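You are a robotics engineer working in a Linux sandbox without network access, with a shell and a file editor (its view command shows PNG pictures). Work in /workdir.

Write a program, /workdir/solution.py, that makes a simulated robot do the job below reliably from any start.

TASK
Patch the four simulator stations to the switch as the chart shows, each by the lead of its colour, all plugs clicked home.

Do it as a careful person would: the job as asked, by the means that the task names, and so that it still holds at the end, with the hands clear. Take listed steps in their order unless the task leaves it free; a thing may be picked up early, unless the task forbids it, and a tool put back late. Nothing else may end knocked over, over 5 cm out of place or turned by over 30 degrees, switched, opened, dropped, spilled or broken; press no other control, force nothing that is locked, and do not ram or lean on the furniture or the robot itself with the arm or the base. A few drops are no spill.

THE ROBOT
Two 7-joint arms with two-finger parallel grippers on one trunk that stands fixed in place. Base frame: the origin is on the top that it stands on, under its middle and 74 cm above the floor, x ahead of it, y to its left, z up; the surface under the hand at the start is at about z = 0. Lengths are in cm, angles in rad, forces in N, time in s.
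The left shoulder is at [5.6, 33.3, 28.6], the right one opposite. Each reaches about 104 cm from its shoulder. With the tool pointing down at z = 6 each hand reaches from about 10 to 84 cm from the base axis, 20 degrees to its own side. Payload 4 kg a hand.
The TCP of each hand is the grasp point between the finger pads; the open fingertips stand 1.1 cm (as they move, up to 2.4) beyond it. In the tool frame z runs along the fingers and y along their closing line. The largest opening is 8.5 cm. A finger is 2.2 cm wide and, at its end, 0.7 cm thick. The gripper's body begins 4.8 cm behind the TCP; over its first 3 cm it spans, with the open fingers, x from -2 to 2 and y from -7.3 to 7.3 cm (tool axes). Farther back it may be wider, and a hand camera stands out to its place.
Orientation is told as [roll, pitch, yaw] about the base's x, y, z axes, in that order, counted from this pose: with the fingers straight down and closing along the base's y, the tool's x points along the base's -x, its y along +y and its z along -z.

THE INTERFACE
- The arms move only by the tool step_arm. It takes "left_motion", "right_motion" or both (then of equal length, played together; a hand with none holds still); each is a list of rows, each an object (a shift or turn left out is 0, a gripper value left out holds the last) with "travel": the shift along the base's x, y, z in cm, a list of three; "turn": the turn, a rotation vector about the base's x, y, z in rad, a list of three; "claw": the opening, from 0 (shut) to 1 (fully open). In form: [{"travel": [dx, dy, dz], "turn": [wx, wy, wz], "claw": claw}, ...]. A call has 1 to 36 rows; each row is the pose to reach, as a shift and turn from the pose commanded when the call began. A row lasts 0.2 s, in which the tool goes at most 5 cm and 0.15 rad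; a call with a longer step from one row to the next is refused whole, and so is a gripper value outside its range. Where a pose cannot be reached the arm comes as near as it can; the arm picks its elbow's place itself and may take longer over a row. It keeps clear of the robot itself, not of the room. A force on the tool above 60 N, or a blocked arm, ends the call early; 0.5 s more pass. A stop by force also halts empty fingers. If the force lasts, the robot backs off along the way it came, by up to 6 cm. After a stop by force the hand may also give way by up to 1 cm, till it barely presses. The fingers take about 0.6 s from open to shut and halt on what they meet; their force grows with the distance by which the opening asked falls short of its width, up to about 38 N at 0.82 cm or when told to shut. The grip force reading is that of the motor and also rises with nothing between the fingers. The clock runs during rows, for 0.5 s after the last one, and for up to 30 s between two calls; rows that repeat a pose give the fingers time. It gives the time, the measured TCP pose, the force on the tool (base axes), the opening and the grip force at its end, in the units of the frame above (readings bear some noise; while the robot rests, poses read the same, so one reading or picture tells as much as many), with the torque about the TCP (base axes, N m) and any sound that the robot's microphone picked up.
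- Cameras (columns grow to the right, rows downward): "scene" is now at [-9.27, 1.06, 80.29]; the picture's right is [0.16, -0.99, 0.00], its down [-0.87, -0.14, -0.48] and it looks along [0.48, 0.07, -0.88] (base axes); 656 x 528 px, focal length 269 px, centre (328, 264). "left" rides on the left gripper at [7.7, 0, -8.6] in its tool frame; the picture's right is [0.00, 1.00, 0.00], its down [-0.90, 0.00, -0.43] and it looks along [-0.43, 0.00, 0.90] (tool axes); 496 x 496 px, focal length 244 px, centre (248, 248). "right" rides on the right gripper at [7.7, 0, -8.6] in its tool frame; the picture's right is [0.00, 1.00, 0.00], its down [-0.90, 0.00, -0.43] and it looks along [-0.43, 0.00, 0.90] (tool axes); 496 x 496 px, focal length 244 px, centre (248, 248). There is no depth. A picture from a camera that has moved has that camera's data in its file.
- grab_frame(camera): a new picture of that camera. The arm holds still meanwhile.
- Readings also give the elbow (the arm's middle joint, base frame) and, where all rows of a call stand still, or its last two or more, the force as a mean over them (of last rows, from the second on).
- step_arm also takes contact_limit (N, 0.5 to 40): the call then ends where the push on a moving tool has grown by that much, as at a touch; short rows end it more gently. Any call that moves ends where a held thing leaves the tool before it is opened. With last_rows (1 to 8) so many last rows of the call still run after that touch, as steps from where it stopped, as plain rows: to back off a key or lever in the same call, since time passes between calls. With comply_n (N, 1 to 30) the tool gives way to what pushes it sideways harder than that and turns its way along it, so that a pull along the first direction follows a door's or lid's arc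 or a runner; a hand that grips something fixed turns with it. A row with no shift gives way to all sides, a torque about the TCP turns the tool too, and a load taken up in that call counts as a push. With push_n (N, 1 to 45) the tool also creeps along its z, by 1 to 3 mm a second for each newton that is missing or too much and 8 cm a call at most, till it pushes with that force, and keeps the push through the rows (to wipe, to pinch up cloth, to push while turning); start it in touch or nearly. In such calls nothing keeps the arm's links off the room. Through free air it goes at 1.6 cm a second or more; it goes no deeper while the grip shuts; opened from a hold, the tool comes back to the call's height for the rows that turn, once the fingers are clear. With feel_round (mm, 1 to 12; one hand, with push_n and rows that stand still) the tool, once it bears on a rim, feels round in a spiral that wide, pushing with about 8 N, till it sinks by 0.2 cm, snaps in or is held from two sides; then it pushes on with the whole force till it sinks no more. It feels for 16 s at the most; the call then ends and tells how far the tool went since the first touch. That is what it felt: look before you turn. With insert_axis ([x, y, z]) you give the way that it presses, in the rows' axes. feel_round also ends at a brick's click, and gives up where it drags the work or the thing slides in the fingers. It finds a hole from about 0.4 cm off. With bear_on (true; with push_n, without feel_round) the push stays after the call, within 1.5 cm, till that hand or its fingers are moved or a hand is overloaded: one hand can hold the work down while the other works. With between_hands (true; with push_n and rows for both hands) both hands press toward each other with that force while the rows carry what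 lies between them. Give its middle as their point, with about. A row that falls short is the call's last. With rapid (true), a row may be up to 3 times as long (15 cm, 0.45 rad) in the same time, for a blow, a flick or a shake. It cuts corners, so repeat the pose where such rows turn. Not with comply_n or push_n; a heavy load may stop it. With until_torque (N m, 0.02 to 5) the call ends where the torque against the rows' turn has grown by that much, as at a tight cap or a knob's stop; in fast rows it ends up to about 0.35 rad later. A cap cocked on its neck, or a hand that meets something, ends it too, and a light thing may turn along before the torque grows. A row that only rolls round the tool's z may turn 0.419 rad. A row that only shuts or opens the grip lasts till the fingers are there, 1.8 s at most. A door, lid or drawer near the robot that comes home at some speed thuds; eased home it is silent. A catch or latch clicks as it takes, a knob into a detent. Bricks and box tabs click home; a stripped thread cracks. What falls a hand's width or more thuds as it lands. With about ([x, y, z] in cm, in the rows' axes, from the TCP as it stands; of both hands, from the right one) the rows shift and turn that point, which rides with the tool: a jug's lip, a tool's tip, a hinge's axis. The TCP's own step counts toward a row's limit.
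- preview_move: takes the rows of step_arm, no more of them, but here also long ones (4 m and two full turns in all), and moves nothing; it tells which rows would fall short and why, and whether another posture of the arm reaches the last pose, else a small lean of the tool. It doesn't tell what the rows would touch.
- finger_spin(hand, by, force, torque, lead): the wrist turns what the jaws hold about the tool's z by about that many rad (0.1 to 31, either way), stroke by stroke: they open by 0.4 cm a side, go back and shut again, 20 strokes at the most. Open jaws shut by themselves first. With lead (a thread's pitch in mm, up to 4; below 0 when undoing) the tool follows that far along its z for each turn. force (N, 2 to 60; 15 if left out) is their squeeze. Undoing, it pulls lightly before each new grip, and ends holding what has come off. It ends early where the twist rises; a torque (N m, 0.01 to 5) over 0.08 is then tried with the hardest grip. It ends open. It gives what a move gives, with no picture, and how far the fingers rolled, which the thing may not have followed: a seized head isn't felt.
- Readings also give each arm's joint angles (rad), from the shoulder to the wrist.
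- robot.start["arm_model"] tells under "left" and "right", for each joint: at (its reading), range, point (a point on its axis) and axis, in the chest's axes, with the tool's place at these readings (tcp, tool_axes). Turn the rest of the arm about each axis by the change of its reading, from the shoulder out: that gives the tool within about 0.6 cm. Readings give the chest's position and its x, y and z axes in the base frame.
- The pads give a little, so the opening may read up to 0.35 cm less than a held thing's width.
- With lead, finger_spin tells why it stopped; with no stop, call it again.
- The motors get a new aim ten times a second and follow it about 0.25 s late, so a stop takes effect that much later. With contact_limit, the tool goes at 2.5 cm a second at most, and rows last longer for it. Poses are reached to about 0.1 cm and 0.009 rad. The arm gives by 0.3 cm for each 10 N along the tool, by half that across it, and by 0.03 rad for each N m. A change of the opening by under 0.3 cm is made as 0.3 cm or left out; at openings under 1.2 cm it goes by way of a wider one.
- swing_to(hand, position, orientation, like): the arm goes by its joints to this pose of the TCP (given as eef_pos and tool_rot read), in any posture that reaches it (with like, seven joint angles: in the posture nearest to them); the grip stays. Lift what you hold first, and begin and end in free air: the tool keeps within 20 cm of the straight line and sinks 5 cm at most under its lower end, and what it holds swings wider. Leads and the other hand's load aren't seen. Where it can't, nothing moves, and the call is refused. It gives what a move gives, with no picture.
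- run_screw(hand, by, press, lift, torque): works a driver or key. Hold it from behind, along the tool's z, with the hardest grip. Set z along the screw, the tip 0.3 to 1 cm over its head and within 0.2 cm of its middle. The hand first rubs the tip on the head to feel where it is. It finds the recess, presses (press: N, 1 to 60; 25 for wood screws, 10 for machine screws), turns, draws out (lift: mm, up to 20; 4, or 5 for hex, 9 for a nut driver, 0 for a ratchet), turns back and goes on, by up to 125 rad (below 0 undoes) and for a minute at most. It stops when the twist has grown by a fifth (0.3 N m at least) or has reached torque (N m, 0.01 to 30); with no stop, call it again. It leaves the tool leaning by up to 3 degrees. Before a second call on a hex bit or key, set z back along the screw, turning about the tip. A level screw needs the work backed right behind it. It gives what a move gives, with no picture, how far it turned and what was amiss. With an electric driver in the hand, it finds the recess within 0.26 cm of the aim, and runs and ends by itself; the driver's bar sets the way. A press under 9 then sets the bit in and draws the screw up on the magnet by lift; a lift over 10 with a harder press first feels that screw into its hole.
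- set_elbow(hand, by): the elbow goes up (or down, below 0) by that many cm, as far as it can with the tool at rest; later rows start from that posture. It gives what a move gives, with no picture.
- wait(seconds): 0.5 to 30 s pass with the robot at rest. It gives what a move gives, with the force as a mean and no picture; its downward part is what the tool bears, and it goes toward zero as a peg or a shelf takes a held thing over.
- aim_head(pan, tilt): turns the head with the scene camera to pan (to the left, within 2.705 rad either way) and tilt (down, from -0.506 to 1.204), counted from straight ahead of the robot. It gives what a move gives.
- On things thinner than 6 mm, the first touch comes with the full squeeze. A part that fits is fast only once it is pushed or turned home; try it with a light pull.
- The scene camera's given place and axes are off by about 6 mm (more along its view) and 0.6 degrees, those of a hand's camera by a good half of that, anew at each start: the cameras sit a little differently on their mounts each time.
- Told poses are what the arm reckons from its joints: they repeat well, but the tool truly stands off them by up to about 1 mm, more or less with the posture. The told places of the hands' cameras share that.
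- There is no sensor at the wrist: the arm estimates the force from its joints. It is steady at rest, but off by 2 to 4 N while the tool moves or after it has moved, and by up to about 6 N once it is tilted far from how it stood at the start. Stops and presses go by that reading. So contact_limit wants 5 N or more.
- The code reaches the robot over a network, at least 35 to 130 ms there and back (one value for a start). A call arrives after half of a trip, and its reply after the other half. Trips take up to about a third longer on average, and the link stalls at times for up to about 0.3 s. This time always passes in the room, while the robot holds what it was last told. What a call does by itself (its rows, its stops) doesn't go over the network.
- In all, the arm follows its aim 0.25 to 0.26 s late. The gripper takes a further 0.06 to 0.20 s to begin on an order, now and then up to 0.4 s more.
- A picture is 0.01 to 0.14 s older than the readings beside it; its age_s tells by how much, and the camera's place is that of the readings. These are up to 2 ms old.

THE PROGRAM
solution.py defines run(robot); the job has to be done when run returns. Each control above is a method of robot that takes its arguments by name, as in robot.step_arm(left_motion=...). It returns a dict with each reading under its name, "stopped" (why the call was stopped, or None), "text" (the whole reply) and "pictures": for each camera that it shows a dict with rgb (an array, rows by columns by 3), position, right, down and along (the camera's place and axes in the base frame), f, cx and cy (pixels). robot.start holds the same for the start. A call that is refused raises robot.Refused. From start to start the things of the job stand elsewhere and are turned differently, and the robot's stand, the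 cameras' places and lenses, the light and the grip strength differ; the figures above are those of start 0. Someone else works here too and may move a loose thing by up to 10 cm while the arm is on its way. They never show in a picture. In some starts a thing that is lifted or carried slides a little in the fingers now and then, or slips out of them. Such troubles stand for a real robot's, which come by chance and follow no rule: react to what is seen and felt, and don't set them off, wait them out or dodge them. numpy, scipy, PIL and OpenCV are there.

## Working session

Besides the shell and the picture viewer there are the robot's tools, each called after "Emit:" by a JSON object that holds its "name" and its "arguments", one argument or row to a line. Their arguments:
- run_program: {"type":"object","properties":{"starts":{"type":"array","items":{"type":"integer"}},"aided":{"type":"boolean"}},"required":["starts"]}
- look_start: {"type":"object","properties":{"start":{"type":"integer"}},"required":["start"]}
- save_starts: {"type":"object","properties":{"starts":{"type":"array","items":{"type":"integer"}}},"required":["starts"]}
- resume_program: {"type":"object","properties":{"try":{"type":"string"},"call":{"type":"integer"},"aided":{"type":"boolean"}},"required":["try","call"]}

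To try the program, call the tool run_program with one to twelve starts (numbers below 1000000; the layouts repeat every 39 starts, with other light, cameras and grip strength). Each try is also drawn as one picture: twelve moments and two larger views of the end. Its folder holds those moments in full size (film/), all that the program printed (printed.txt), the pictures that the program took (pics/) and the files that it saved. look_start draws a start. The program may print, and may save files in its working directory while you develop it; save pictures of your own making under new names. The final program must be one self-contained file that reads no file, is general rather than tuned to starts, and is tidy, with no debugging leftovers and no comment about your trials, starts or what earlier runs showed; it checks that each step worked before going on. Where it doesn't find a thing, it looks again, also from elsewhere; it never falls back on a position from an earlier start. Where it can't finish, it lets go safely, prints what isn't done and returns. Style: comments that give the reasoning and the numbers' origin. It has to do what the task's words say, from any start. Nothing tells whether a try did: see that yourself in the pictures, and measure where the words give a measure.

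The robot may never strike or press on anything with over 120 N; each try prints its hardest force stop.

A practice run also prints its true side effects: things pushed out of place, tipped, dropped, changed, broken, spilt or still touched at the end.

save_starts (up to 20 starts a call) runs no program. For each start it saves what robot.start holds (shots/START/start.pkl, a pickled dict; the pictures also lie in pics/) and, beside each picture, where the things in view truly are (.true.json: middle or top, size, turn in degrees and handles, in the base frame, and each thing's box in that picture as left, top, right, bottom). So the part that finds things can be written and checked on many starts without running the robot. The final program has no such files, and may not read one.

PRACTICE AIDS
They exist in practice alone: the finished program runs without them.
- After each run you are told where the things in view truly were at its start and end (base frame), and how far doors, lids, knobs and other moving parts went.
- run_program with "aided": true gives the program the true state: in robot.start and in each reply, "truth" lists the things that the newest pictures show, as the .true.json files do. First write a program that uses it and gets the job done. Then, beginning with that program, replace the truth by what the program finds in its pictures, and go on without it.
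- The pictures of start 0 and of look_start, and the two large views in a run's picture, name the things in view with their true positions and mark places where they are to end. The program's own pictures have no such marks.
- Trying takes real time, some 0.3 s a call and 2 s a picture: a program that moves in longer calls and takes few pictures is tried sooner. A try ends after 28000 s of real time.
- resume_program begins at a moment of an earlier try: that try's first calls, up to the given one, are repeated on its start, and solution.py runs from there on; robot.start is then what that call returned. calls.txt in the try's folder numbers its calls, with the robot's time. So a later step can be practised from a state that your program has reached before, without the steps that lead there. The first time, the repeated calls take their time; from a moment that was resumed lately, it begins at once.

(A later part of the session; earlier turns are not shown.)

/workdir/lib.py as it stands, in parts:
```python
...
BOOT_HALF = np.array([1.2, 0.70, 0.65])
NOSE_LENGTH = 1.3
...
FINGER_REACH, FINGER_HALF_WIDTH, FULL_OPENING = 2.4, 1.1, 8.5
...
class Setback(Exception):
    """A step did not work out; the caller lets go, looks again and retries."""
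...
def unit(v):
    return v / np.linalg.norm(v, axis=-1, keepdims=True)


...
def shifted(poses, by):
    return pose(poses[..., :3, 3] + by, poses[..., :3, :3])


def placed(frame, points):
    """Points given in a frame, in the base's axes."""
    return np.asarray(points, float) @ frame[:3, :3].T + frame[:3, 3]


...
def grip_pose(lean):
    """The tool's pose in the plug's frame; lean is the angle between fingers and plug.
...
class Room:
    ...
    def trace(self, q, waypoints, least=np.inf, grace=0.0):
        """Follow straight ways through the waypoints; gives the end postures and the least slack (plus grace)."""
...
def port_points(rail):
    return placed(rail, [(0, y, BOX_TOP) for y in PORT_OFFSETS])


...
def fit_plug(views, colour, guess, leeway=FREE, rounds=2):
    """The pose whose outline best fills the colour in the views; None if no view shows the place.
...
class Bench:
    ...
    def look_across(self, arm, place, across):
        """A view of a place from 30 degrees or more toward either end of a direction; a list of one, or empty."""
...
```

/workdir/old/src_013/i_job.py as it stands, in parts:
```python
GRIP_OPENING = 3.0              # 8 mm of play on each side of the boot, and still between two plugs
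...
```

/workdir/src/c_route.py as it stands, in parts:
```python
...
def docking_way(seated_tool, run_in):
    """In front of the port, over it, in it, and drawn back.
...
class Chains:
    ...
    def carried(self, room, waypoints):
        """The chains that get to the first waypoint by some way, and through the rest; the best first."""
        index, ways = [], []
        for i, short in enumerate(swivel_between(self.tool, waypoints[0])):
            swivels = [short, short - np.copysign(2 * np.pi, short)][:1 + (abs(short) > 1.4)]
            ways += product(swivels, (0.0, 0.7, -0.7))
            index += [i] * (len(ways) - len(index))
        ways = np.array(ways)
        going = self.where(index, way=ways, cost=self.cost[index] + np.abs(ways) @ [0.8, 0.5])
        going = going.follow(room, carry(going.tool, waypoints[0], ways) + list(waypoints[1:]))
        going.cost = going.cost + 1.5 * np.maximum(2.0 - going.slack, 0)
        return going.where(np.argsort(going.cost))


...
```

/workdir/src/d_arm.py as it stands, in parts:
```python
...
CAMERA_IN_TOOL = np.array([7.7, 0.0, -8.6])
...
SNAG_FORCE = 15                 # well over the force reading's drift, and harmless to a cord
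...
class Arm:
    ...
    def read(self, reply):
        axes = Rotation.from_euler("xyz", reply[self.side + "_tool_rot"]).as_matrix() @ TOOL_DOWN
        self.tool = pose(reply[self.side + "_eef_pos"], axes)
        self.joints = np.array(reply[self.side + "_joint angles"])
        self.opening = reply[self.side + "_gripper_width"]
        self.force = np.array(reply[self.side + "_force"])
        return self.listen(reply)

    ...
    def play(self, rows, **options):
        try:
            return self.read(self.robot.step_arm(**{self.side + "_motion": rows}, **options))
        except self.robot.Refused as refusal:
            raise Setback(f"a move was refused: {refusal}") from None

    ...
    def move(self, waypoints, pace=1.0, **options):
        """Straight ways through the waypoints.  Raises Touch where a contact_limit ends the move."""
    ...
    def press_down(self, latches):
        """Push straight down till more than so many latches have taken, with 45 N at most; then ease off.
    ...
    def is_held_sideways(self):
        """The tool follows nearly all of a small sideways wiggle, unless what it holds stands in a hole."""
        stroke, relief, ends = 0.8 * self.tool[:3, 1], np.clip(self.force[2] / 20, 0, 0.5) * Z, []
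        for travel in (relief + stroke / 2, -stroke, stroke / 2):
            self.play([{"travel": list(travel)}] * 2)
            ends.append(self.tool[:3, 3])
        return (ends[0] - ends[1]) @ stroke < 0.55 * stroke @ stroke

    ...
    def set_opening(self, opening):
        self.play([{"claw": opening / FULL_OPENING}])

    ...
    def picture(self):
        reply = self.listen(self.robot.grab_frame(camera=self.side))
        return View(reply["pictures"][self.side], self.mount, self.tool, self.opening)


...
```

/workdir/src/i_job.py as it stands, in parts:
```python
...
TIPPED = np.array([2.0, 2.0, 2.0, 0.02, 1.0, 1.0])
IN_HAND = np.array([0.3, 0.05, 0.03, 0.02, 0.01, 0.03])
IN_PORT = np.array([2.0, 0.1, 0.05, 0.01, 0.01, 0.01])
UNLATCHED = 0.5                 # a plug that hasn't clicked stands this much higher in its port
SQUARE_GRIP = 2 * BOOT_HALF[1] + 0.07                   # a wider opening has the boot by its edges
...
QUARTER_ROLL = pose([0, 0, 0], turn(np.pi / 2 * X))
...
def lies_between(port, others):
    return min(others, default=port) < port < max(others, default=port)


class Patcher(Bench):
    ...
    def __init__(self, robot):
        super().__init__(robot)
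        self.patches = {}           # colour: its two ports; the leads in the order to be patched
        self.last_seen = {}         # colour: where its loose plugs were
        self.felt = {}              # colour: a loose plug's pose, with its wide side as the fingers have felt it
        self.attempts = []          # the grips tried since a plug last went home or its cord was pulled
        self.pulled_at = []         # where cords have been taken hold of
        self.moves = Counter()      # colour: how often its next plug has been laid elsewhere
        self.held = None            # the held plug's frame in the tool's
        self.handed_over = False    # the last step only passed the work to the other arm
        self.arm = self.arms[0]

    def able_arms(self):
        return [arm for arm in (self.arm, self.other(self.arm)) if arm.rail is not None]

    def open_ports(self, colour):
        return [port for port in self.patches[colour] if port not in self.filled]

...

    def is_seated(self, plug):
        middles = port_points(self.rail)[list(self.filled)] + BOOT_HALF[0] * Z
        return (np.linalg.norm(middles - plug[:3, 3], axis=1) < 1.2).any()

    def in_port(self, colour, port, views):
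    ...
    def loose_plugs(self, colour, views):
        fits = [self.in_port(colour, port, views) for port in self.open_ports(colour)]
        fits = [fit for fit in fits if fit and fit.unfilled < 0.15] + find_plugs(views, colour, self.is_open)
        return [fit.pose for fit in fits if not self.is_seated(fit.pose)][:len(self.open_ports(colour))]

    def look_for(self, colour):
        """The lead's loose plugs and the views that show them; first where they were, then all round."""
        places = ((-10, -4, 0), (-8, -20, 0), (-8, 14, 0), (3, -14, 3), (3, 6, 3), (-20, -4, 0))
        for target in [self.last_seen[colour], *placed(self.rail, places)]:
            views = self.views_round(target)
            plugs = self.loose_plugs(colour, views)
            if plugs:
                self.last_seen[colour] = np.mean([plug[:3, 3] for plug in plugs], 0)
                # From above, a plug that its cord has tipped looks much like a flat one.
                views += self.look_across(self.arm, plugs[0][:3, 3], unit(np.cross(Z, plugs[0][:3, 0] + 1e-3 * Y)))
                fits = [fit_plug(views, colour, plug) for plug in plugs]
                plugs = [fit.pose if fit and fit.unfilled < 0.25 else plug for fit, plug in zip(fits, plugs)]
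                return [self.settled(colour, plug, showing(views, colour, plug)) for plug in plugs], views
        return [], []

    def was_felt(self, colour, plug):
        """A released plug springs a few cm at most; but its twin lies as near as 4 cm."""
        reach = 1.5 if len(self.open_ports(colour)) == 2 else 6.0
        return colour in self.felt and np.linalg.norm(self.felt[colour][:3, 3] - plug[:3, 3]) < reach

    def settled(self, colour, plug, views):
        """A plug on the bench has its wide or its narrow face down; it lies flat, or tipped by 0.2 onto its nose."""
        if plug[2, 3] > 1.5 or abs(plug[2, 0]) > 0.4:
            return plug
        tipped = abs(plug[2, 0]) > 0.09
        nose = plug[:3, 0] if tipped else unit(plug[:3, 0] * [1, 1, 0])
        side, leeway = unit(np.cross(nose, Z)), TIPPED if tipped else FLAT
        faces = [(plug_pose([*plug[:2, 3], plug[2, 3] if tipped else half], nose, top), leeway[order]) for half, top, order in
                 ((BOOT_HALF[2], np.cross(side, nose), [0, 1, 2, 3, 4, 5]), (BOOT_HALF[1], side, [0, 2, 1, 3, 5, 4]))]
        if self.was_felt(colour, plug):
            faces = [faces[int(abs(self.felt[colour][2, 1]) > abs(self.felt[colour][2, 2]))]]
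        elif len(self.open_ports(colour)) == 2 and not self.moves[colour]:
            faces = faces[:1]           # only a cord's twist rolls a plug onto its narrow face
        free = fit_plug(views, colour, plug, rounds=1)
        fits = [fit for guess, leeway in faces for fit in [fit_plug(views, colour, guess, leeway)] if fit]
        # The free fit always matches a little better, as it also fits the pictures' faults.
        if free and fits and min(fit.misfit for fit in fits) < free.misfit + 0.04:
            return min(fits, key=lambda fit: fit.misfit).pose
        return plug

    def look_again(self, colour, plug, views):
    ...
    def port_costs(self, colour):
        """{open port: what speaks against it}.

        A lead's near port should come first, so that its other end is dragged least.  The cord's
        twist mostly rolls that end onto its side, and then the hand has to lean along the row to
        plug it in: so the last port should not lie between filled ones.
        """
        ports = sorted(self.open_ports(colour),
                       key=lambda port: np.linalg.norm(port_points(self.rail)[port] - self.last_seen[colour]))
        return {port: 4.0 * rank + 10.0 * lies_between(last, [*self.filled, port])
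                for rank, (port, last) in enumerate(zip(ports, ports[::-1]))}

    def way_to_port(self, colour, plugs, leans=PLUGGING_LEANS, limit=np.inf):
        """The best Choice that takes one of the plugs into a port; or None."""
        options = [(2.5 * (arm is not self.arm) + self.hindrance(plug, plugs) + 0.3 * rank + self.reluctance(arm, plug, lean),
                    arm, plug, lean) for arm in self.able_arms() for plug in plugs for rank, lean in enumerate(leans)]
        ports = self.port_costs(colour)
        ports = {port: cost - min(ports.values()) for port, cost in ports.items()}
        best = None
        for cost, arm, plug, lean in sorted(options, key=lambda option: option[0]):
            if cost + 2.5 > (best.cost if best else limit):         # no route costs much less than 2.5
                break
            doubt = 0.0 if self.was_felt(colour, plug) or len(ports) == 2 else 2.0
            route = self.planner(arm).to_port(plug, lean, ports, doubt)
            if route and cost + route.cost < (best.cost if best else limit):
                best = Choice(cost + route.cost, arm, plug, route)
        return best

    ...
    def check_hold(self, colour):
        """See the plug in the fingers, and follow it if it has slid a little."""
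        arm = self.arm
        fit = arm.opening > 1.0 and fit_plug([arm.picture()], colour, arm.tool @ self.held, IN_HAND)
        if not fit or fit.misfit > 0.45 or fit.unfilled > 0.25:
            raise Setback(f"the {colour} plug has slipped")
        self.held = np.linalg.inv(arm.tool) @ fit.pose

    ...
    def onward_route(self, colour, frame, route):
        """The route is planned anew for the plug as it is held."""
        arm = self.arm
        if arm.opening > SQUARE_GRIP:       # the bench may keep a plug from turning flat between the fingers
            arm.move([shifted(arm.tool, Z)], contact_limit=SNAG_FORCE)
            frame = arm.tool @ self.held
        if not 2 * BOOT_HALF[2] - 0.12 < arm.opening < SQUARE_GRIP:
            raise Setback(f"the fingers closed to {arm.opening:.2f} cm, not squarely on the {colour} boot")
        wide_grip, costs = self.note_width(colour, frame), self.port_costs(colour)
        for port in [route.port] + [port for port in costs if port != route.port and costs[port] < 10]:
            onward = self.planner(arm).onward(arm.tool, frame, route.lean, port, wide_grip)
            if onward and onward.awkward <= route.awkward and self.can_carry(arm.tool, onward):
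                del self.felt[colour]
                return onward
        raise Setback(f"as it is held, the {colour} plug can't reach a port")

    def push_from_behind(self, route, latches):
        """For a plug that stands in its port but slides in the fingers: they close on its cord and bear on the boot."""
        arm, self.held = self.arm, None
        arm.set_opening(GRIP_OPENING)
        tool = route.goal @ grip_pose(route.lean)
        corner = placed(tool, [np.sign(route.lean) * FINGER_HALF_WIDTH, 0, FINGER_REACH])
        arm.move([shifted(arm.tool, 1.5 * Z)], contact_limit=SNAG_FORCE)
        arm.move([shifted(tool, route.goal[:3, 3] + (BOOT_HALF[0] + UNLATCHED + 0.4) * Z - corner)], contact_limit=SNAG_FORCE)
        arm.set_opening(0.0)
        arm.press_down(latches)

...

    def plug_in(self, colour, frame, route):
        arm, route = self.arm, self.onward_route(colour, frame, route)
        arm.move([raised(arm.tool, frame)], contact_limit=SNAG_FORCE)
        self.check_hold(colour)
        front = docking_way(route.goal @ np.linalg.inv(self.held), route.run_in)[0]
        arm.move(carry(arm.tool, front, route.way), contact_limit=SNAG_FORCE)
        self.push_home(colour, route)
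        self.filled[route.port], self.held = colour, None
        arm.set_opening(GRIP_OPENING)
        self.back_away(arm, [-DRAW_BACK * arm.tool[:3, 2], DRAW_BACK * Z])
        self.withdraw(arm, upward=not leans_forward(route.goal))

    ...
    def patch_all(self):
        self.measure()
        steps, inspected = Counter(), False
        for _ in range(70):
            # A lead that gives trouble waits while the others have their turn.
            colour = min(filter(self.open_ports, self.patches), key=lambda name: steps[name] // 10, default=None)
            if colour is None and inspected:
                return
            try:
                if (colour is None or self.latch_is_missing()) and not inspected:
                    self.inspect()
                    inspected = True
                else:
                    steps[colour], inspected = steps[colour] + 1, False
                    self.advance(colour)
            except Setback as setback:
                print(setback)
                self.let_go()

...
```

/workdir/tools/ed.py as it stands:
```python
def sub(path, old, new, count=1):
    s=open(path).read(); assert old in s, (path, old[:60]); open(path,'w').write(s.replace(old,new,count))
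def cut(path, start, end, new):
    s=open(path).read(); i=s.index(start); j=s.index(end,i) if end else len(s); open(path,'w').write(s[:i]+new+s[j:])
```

```bash
cd /workdir; PYTHONPATH=tools python - <<'E'
from ed import *
J='src/i_job.py'
sub(J,'''IN_HAND = np.array([0.3, 0.05, 0.03, 0.02, 0.01, 0.03])
''','''IN_HAND = np.array([0.3, 0.05, 0.03, 0.02, 0.01, 0.03])
END_ON = IN_HAND * [0.1, 1, 1, 1, 1, 1]                 # from behind, a slide along the plug can't be seen
''')
sub(J,'''    def is_seated(self, plug):
        middles = port_points(self.rail)[list(self.filled)] + BOOT_HALF[0] * Z
        return (np.linalg.norm(middles - plug[:3, 3], axis=1) < 1.2).any()
''','''    def is_loose(self, plug):
        """Neither a seated plug nor one of the chart's coloured bars."""
        seated = port_points(self.rail)[list(self.filled)] + BOOT_HALF[0] * Z
        return ((np.linalg.norm(seated - plug[:3, 3], axis=1) > 1.5).all()
                and (plug[:3, 3] - self.chart[:3, 3]) @ self.chart[:3, 2] > 1.2 + 0.1 * plug[2, 3])
''')
sub(J,'''if not self.is_seated(fit.pose)][:len''','''if self.is_loose(fit.pose)][:len''')
sub(J,'''            if plugs:
                self.last_seen[colour] = np.mean([plug[:3, 3] for plug in plugs], 0)
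                # From above, a plug that its cord has tipped looks much like a flat one.
                views += self.look_across(self.arm, plugs[0][:3, 3], unit(np.cross(Z, plugs[0][:3, 0] + 1e-3 * Y)))
                fits = [fit_plug(views, colour, plug) for plug in plugs]
                plugs = [fit.pose if fit and fit.unfilled < 0.25 else plug for fit, plug in zip(fits, plugs)]
                return''','''            if plugs:           # from above, a plug that its cord has tipped looks much like a flat one
                views += self.look_across(self.arm, plugs[0][:3, 3], unit(np.cross(Z, plugs[0][:3, 0] + 1e-3 * Y)))
                fits = [fit_plug(views, colour, plug) for plug in plugs]
                plugs = [fit.pose if fit and fit.unfilled < 0.25 else plug for fit, plug in zip(fits, plugs)]
                plugs = list(filter(self.is_loose, plugs))
            if plugs:
                self.last_seen[colour] = np.mean([plug[:3, 3] for plug in plugs], 0)
                return''')
sub(J,'''    def settled(self, colour, plug, views):
        """A plug on the bench has its wide or its narrow face down; it lies flat, or tipped by 0.2 onto its nose."""
        if plug[2, 3] > 1.5 or abs(plug[2, 0]) > 0.4:
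            return plug
''','''    def as_felt(self, colour, plug):
        """The boot's sides differ by 1 mm, which the fingers tell better than the cameras."""
        if self.was_felt(colour, plug):
            match = np.abs(self.felt[colour][:3, 1:3].T @ plug[:3, 1:3])
            if np.trace(match) < match.sum() / 2:
                return plug @ QUARTER_ROLL
        return plug

    def settled(self, colour, plug, views):
        """A plug on the bench has its wide or its narrow face down; it lies flat, or tipped by 0.2 onto its nose."""
        if plug[2, 3] > 1.5 or abs(plug[2, 0]) > 0.4:
            return self.as_felt(colour, plug)
''')
sub(J,'''        if self.was_felt(colour, plug):
            faces = [faces[int(abs(self.felt[colour][2, 1]) > abs(self.felt[colour][2, 2]))]]
        elif len(self.open_ports(colour)) == 2 and not self.moves[colour]:
''','''        if len(self.open_ports(colour)) == 2 and not self.moves[colour]:
''')
sub(J,'''            return min(fits, key=lambda fit: fit.misfit).pose
        return plug
''','''            plug = min(fits, key=lambda fit: fit.misfit).pose
        return self.as_felt(colour, plug)
''')
sub(J,'''        A lead's near port should come first, so that its other end is dragged least.  The cord's
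        twist mostly rolls that end onto its side, and then the hand has to lean along the row to
        plug it in: so the last port should not lie between filled ones.
        """
        ports = sorted(self.open_ports(colour),
                       key=lambda port: np.linalg.norm(port_points(self.rail)[port] - self.last_seen[colour]))
        return {port: 4.0 * rank + 10.0 * lies_between(last, [*self.filled, port])
                for rank, (port, last) in enumerate(zip(ports, ports[::-1]))}
''','''        A lead's near port should come first: on a way longer than half the cord, the other end
        is dragged along, even round the rail's end.  The cord's twist mostly rolls that end onto
        its side, and then the hand has to lean along the row to plug it in: so the last port
        should not lie between filled ones.
        """
        ports = self.open_ports(colour)
        ways = np.abs(port_points(self.rail)[ports, 1] - self.last_seen[colour][1])
        costs = np.array([0.2 * way + 1.5 * max(way - 22, 0) + 8.0 * lies_between(last, [*self.filled, port])
                          for port, last, way in zip(ports, ports[::-1], ways)])
        return dict(zip(ports, costs - costs.min()))
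''')
sub(J,'''        ports = self.port_costs(colour)
        ports = {port: cost - min(ports.values()) for port, cost in ports.items()}
        best = None
''','''        ports, best = self.port_costs(colour), None
''')
sub(J,'''        arm = self.arm
        fit = arm.opening > 1.0 and fit_plug([arm.picture()], colour, arm.tool @ self.held, IN_HAND)
        if not fit or fit.misfit > 0.45 or fit.unfilled > 0.25:
''','''        arm, end_on = self.arm, unit(self.held[:3, 3] - CAMERA_IN_TOOL) @ self.held[:3, 0] > 0.8
        fit = arm.opening > 1.0 and fit_plug([arm.picture()], colour, arm.tool @ self.held, END_ON if end_on else IN_HAND)
        if not fit or fit.misfit > 0.45 or fit.unfilled > 0.32:
''')
sub(J,'''if port != route.port and costs[port] < 10]''','''if port != route.port and costs[port] < 7]''')
sub(J,'''                del self.felt[colour]
                return onward
''','''                return onward
''')
a=open(J).read()
i=a.index('    def push_from_behind'); j=a.index('    def plug_in(')
a=a[:i]+'''    def push_from_behind(self, colour, route, latches):
        """For a plug that stands in its port but slides in the fingers: they close on its cord and bear on the boot."""
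        arm, self.held, self.last_seen[colour] = self.arm, None, route.goal[:3, 3]
        arm.set_opening(GRIP_OPENING)
        tool = route.goal @ grip_pose(route.lean)
        corner = placed(tool, [np.sign(route.lean) * FINGER_HALF_WIDTH, 0, FINGER_REACH])
        arm.move([shifted(arm.tool, 1.5 * Z)], contact_limit=SNAG_FORCE)
        arm.move([shifted(tool, route.goal[:3, 3] + (BOOT_HALF[0] + UNLATCHED + 0.4) * Z - corner)], contact_limit=SNAG_FORCE)
        arm.set_opening(0.0)
        arm.press_down(latches)

    def push_home(self, colour, route):
        """Feel for the port and push till the latch clicks."""
        arm, latches = self.arm, self.arm.latches
        self.check_hold(colour)
        arm.move([docking_way(route.goal @ np.linalg.inv(self.held), route.run_in)[1]], contact_limit=SNAG_FORCE)
        # Feeling, the hand turns with the torque on it; so it only pushes gently then, as far as the latch.
        arm.play([{"travel": [0, 0, 0]}] * 5, push_n=10, feel_round=4, insert_axis=[0, 0, -1])
        if arm.latches > latches:
            return
        # A plug that tips over on the rim also sinks, but goes aside by more; it must not be forced.
        self.check_hold(colour)
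        *aside, height = (arm.tool @ self.held - route.goal)[:3, 3]
        if height + 0.7 * np.hypot(*aside) > NOSE_LENGTH - 0.25:
            arm.move([shifted(arm.tool, 0.7 * Z)], contact_limit=SNAG_FORCE)
            raise Setback(f"the {colour} plug has missed its port")
        arm.press_down(latches)
        if arm.latches <= latches and arm.is_held_sideways():
            self.push_from_behind(colour, route, latches)
        if arm.latches <= latches:
            raise Setback(f"the {colour} plug did not click home")

'''+a[j:]
open(J,'w').write(a)
sub(J,'''        self.filled[route.port], self.held = colour, None
''','''        self.filled[route.port], self.held = colour, None
        del self.felt[colour]
''')
sub(J,'range(70)','range(100)'); sub(J,'steps[name] // 10','steps[name] // 20')
sub('src/d_arm.py','0.55 * stroke @ stroke','0.45 * stroke @ stroke')
sub('src/c_route.py','''        going.cost = going.cost + 1.5 * np.maximum(2.0 - going.slack, 0)
''','''        # The true grip differs by some mm from the planned one, which a tight way may not bear.
        going.cost = going.cost + np.interp(going.slack, (0.0, 0.8, 2.0), (6.0, 1.8, 0.0))
''')
E
grep -n "trail" src/*.py
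```

```text
src/d_arm.py:76:        self.trail = []             # the poses that its rows have passed
src/d_arm.py:144:            self.trail += list(poses[:done])
src/i_job.py:173:        A bent cord flings a released plug round, so it should trail straight behind it.
src/i_job.py:252:        arm.trail = [arm.tool]
src/i_job.py:344:            if held is not None and arm.opening > 0.9 and len(arm.trail) > 1:
src/i_job.py:345:                start, *rest = arm.trail
```

```bash
cd /workdir && ls && wc -l src/* && cat tools/build.sh && cat tools/dev_log.py
```

```text
__pycache__
lib.py
old
pics
rough.pkl
runs
shots
solution.py
src
start0
tools
v
   121 src/a_head.py
   229 src/b_plan.py
   235 src/c_route.py
   226 src/d_arm.py
   105 src/e_rail.py
   107 src/f_chart.py
   208 src/g_plug.py
   189 src/h_bench.py
   543 src/i_job.py
  1963 total
#!/bin/bash
# build.sh [extra dev file appended]
cd /workdir; cat src/[a-z]_*.py > lib.py; cp lib.py solution.py
if [ -n "$1" ]; then cat "$1" >> solution.py; fi
python -m py_compile solution.py

# ---- development logging
import sys, pickle, time, traceback, functools, builtins
_run = run; CAP = 2300
def run(robot):
    np.set_printoptions(precision=2, suppress=True, linewidth=220)
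    LOG, TXT, JL, ST = [], [], [], dict(clock=0, truth=None, n=0)
    def say(*a): TXT.append('%6.1f #%d v%d ' % (ST['clock'], ST['n'], len(LOG)) + ' '.join(str(x) for x in a))
    G = globals(); STUCK = []; POS = []
    G['print'] = lambda *a: (say('PRINT', *a) if not hasattr(a[0], 'told') else None)
    def call2(r):
        a = ST['P'].arm; return dict(a.play([{'travel': [0, 0, 0]}]), stopped=r['stopped'], text='')
    class Spy:
        Refused = robot.Refused; start = robot.start
        def __getattr__(self, name):
            def call(**k):
                ST['n'] += 1
                if ST['clock'] > CAP: raise TimeoutError('cap')
                try: r = getattr(robot, name)(**k)
                except robot.Refused as e:
                    say('REFUSAL', name, k.get('hand'), str(e)[:60], 'from', JL and JL[-1][2].get(k.get('hand')), 'like', np.array(k.get('like', 0)).round(3).tolist()); raise
                ST['clock'] = r.get('clock', ST['clock'])
                if r.get('truth') and r.get('pictures'): ST['truth'] = r['truth']
                heard = [l for l in r['text'].split('\n') if 'heard' in l or 'first touch' in l]
                if r.get('stopped') or heard:
                    sides = [s for s in ('left', 'right') if s + '_motion' in k]
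                    say('   ', name, {a: b for a, b in k.items() if 'motion' not in a and a not in ('position','orientation','like')}, r.get('stopped'), heard, ['F%s at%s w%.2f' % (np.array(r[s + '_force']), np.array(r[s + '_eef_pos']), r[s + '_gripper_width']) for s in sides])
                    if 'feel_round' in k and ST.get('P') and ST['P'].held is not None:
                        P = ST['P']; P.arm.read(r); say('    SEAT est', np.linalg.solve(P.arm.rail, P.arm.tool @ P.held)[:3, 3] - [0, PORT_OFFSETS[ST['port']], SEATED_HEIGHT])
                ST['text'] = r['text']; POS.append({s: np.array(r.get(s + '_eef_pos', 0)) for s in ('left', 'right')}); JL.append((ST['n'], name, {s: r.get(s + '_joint angles') for s in ('left', 'right')}))
                if name == 'preview_move' and 'short' in r['text']: say('PREVIEW', r['text'][:260])
                return r
            return call
    def truths(colour):
        return [(np.array(t['centre']), round(t['yaw']), t['tilt'], t['foot_top_z'][1]) for t in ST['truth'] or [] if t['name'] == colour + ' network plug']
    def near(c, p): return sorted(truths(c), key=lambda t: np.linalg.norm(t[0] - p))[:1]
    def ps(P): return '%s nose%s roll%.0f' % (P[:3, 3], P[:3, 0], np.degrees(np.arctan2(P[2, 1], P[2, 2])))
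    def hs(H): 
        G = np.linalg.inv(H); return 'tip%s lean%.1f' % (G[:3, 3] + FINGER_REACH * G[:3, 2], np.degrees(np.arctan2(-G[2, 2], G[0, 2])))
    def wrap(owner, name, show, before=None):
        if not isinstance(owner, dict) and not hasattr(owner, name): return
        f = getattr(owner, name) if not isinstance(owner, dict) else owner[name]
        def g(*a, **k):
            t = time.process_time()
            if before: before(*a)
            try: r = f(*a, **k)
            except Setback as e:
                if not hasattr(e, 'told'): say('SETBACK in', name, ':', e, [l for l in ST['text'].split('\n') if 'short' in l] if 'short' in str(e) else '', mis()); e.told = 1; 'no free way' in str(e) and STUCK.append(ST['travel'])
                raise
            m = show(r, *a) if show else None
            if m: say(name, m, '(%.1fs)' % (time.process_time() - t))
            return r
        if isinstance(owner, dict): owner[name] = g
        else: setattr(owner, name, g)
    wrap(Arm, 'picture', lambda v, arm: LOG.append((arm.side, dict(rgb=v.rgb, told=v.told, camera=v.camera, focal=v.focal, centre=v.centre, tool=v.tool, opening=v.opening, truth=[t for t in ST['truth'] or [] if 'plug' in t['name']], note=None))))
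    wrap(G, 'fit_plug', lambda r, *a: ST.update(fit=r))
    def mis(): return 'mis %.2f/%.2f' % ST['fit'][1:] if ST.get('fit') else 'nofit'
    def cs(C):
        if not C: return 'none'
        r = C.route
        return '%s plug%s port %s lean %.0f roll %.2f cost %.1f %s way%s' % (C.arm.side, C.plug[:2, 3].round(), r.port, np.degrees(r.lean), r.frame[2, 1], C.cost, ps(r.goal) if r.port is None else r.goal[:2, 2].round(), r.way)
    wrap(Patcher, '__init__', lambda r, s, *a: ST.update(P=s))
    wrap(Patcher, 'survey', lambda r, s, arm: '%s %s' % (arm.side, arm.rail[:2, 3]))
    wrap(Patcher, 'study_chart', lambda r, *a: str(r))
    wrap(Patcher, 'look_for', lambda r, s, c, *a: '%s %s %s T%s' % (c, s.arm.side, [ps(p) for p in r[0]], [t for t in truths(c) if not 6.5 < t[0][2] < 6.95]))
    wrap(Patcher, 'way_to_port', lambda r, *a: cs(r) if len(a) == 3 else None); wrap(Patcher, 'way_to_spot', lambda r, *a: cs(r))
    wrap(Patcher, 'look_again', lambda r, s, c, *a: LOG[-1][1].update(note=('near', c, r)) or ps(r) + ' ' + mis())
    wrap(Patcher, 'grip', lambda r, s, c, *a: 'w %.2f %s' % (s.arm.opening, hs(s.held)))
    wrap(Patcher, 'onward_route', lambda r, *a: 'port %d seat%s run %s way%s' % (r.port, r.goal[:2, 2].round(), r.run_in, r.way))
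    wrap(Patcher, 'check_hold', lambda r, s, c, *a: LOG[-1][1].update(note=('held', c, s.arm.tool @ s.held)) or '%s %s at %s T%s' % (hs(s.held), mis(), placed(s.arm.tool @ s.held, [.65, 0, 0]), near(c, s.arm.tool[:3, 3])))
    wrap(Patcher, 'push_home', lambda r, s, c, R: 'DONE %s %d' % (c, R.port), lambda s, c, R: ST.update(port=R.port))
    wrap(Arm, 'press_down', lambda r, a, n: 'snap' if a.latches > n else 'NOSNAP F%s' % a.force)
    wrap(Patcher, 'arrange', lambda r, s, *a: str(r) + str(s.last_seen))
    wrap(Arm, 'is_held_sideways', lambda r, a: '%s %.2f' % (r, np.linalg.norm(POS[-2][a.side] - POS[-3][a.side]))); wrap(Patcher, 'push_from_behind', lambda r, *a: 'done'); wrap(G, 'lying_on', lambda r, *a: str(dict(r)))
    wrap(Patcher, 'cord_holds', lambda r, *a: '%d' % len(r)); wrap(RoutePlanner, 'pull', lambda r, s, h, l, y: r and '%s lean %.0f to %s' % (ps(h), np.degrees(l), r[1][-1][:3, 3])); wrap(Patcher, 'pull_cord', lambda r, s, c: 'pulled T%s' % truths(c))
    wrap(Patcher, 'travel', None, lambda s, arm, q, goal=None: ST.update(travel=dict(side=arm.side, a=arm.joints, b=q, goal=goal, rail=s.rail, chart=s.chart, filled=dict(s.filled), other=s.other(arm).joints)))
    wrap(Patcher, 'inspect', lambda r, s: 'filled %s latches %d' % (sorted(s.filled), sum(a.latches for a in s.arms)))
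    wrap(G, 'unfilled_share', lambda r, v, c, p: '%s %s %s' % (c, p[:2, 3], r and round(r, 2)) if sys._getframe(2).f_code.co_name == 'inspect' or sys._getframe(3).f_code.co_name == 'inspect' and sys._getframe(2).f_code.co_name != 'showing' else None)
    wrap(Patcher, 'in_port', lambda r, s, c, p, v: '%s %d %s T%s' % (c, p, r and ('%s %.2f/%.2f' % (np.linalg.solve(s.arm.rail, r.pose)[:3, 3] - [0, PORT_OFFSETS[p], SEATED_HEIGHT], r.misfit, r.unfilled)), near(c, port_points(s.rail)[p])) if p in s.filled or (r and r.unfilled < .3) else None)
    wrap(Patcher, 'look_across', lambda r, s, arm, p, a: 'none' if not r else None)
    wrap(Patcher, 'withdraw', lambda r, s, arm, *a: 'to %s' % arm.tool[:3, 3])
    wrap(Patcher, 'lay_down', lambda r, *a: 'laid')
    for name in G.get('EXTRA_WRAPS', []): wrap(Patcher, name, lambda r, *a: 'ok ' + str(r)[:150])
    wrap(Patcher, 'back_away', None)
    for name in ('advance', 'let_go', 'plug_in'): wrap(Patcher, name, None)
    try: _run(Spy())
    except TimeoutError: say('CAP')
    except Exception: say('CRASH', traceback.format_exc()); builtins.print(TXT[-1][-150:])
    finally:
        P = ST.get('P')
        say('END filled', sorted(P.filled) if P else None, 'setbacks', sum('SETBACK' in l for l in TXT)); builtins.print(TXT[-1])
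        pickle.dump(STUCK, open('stuck.pkl', 'wb'))
        pickle.dump(JL, open('joints.pkl', 'wb'))
        open('log.txt', 'w').write('\n'.join(TXT) + '\n')
        pickle.dump(LOG, open('views.pkl', 'wb'))
```

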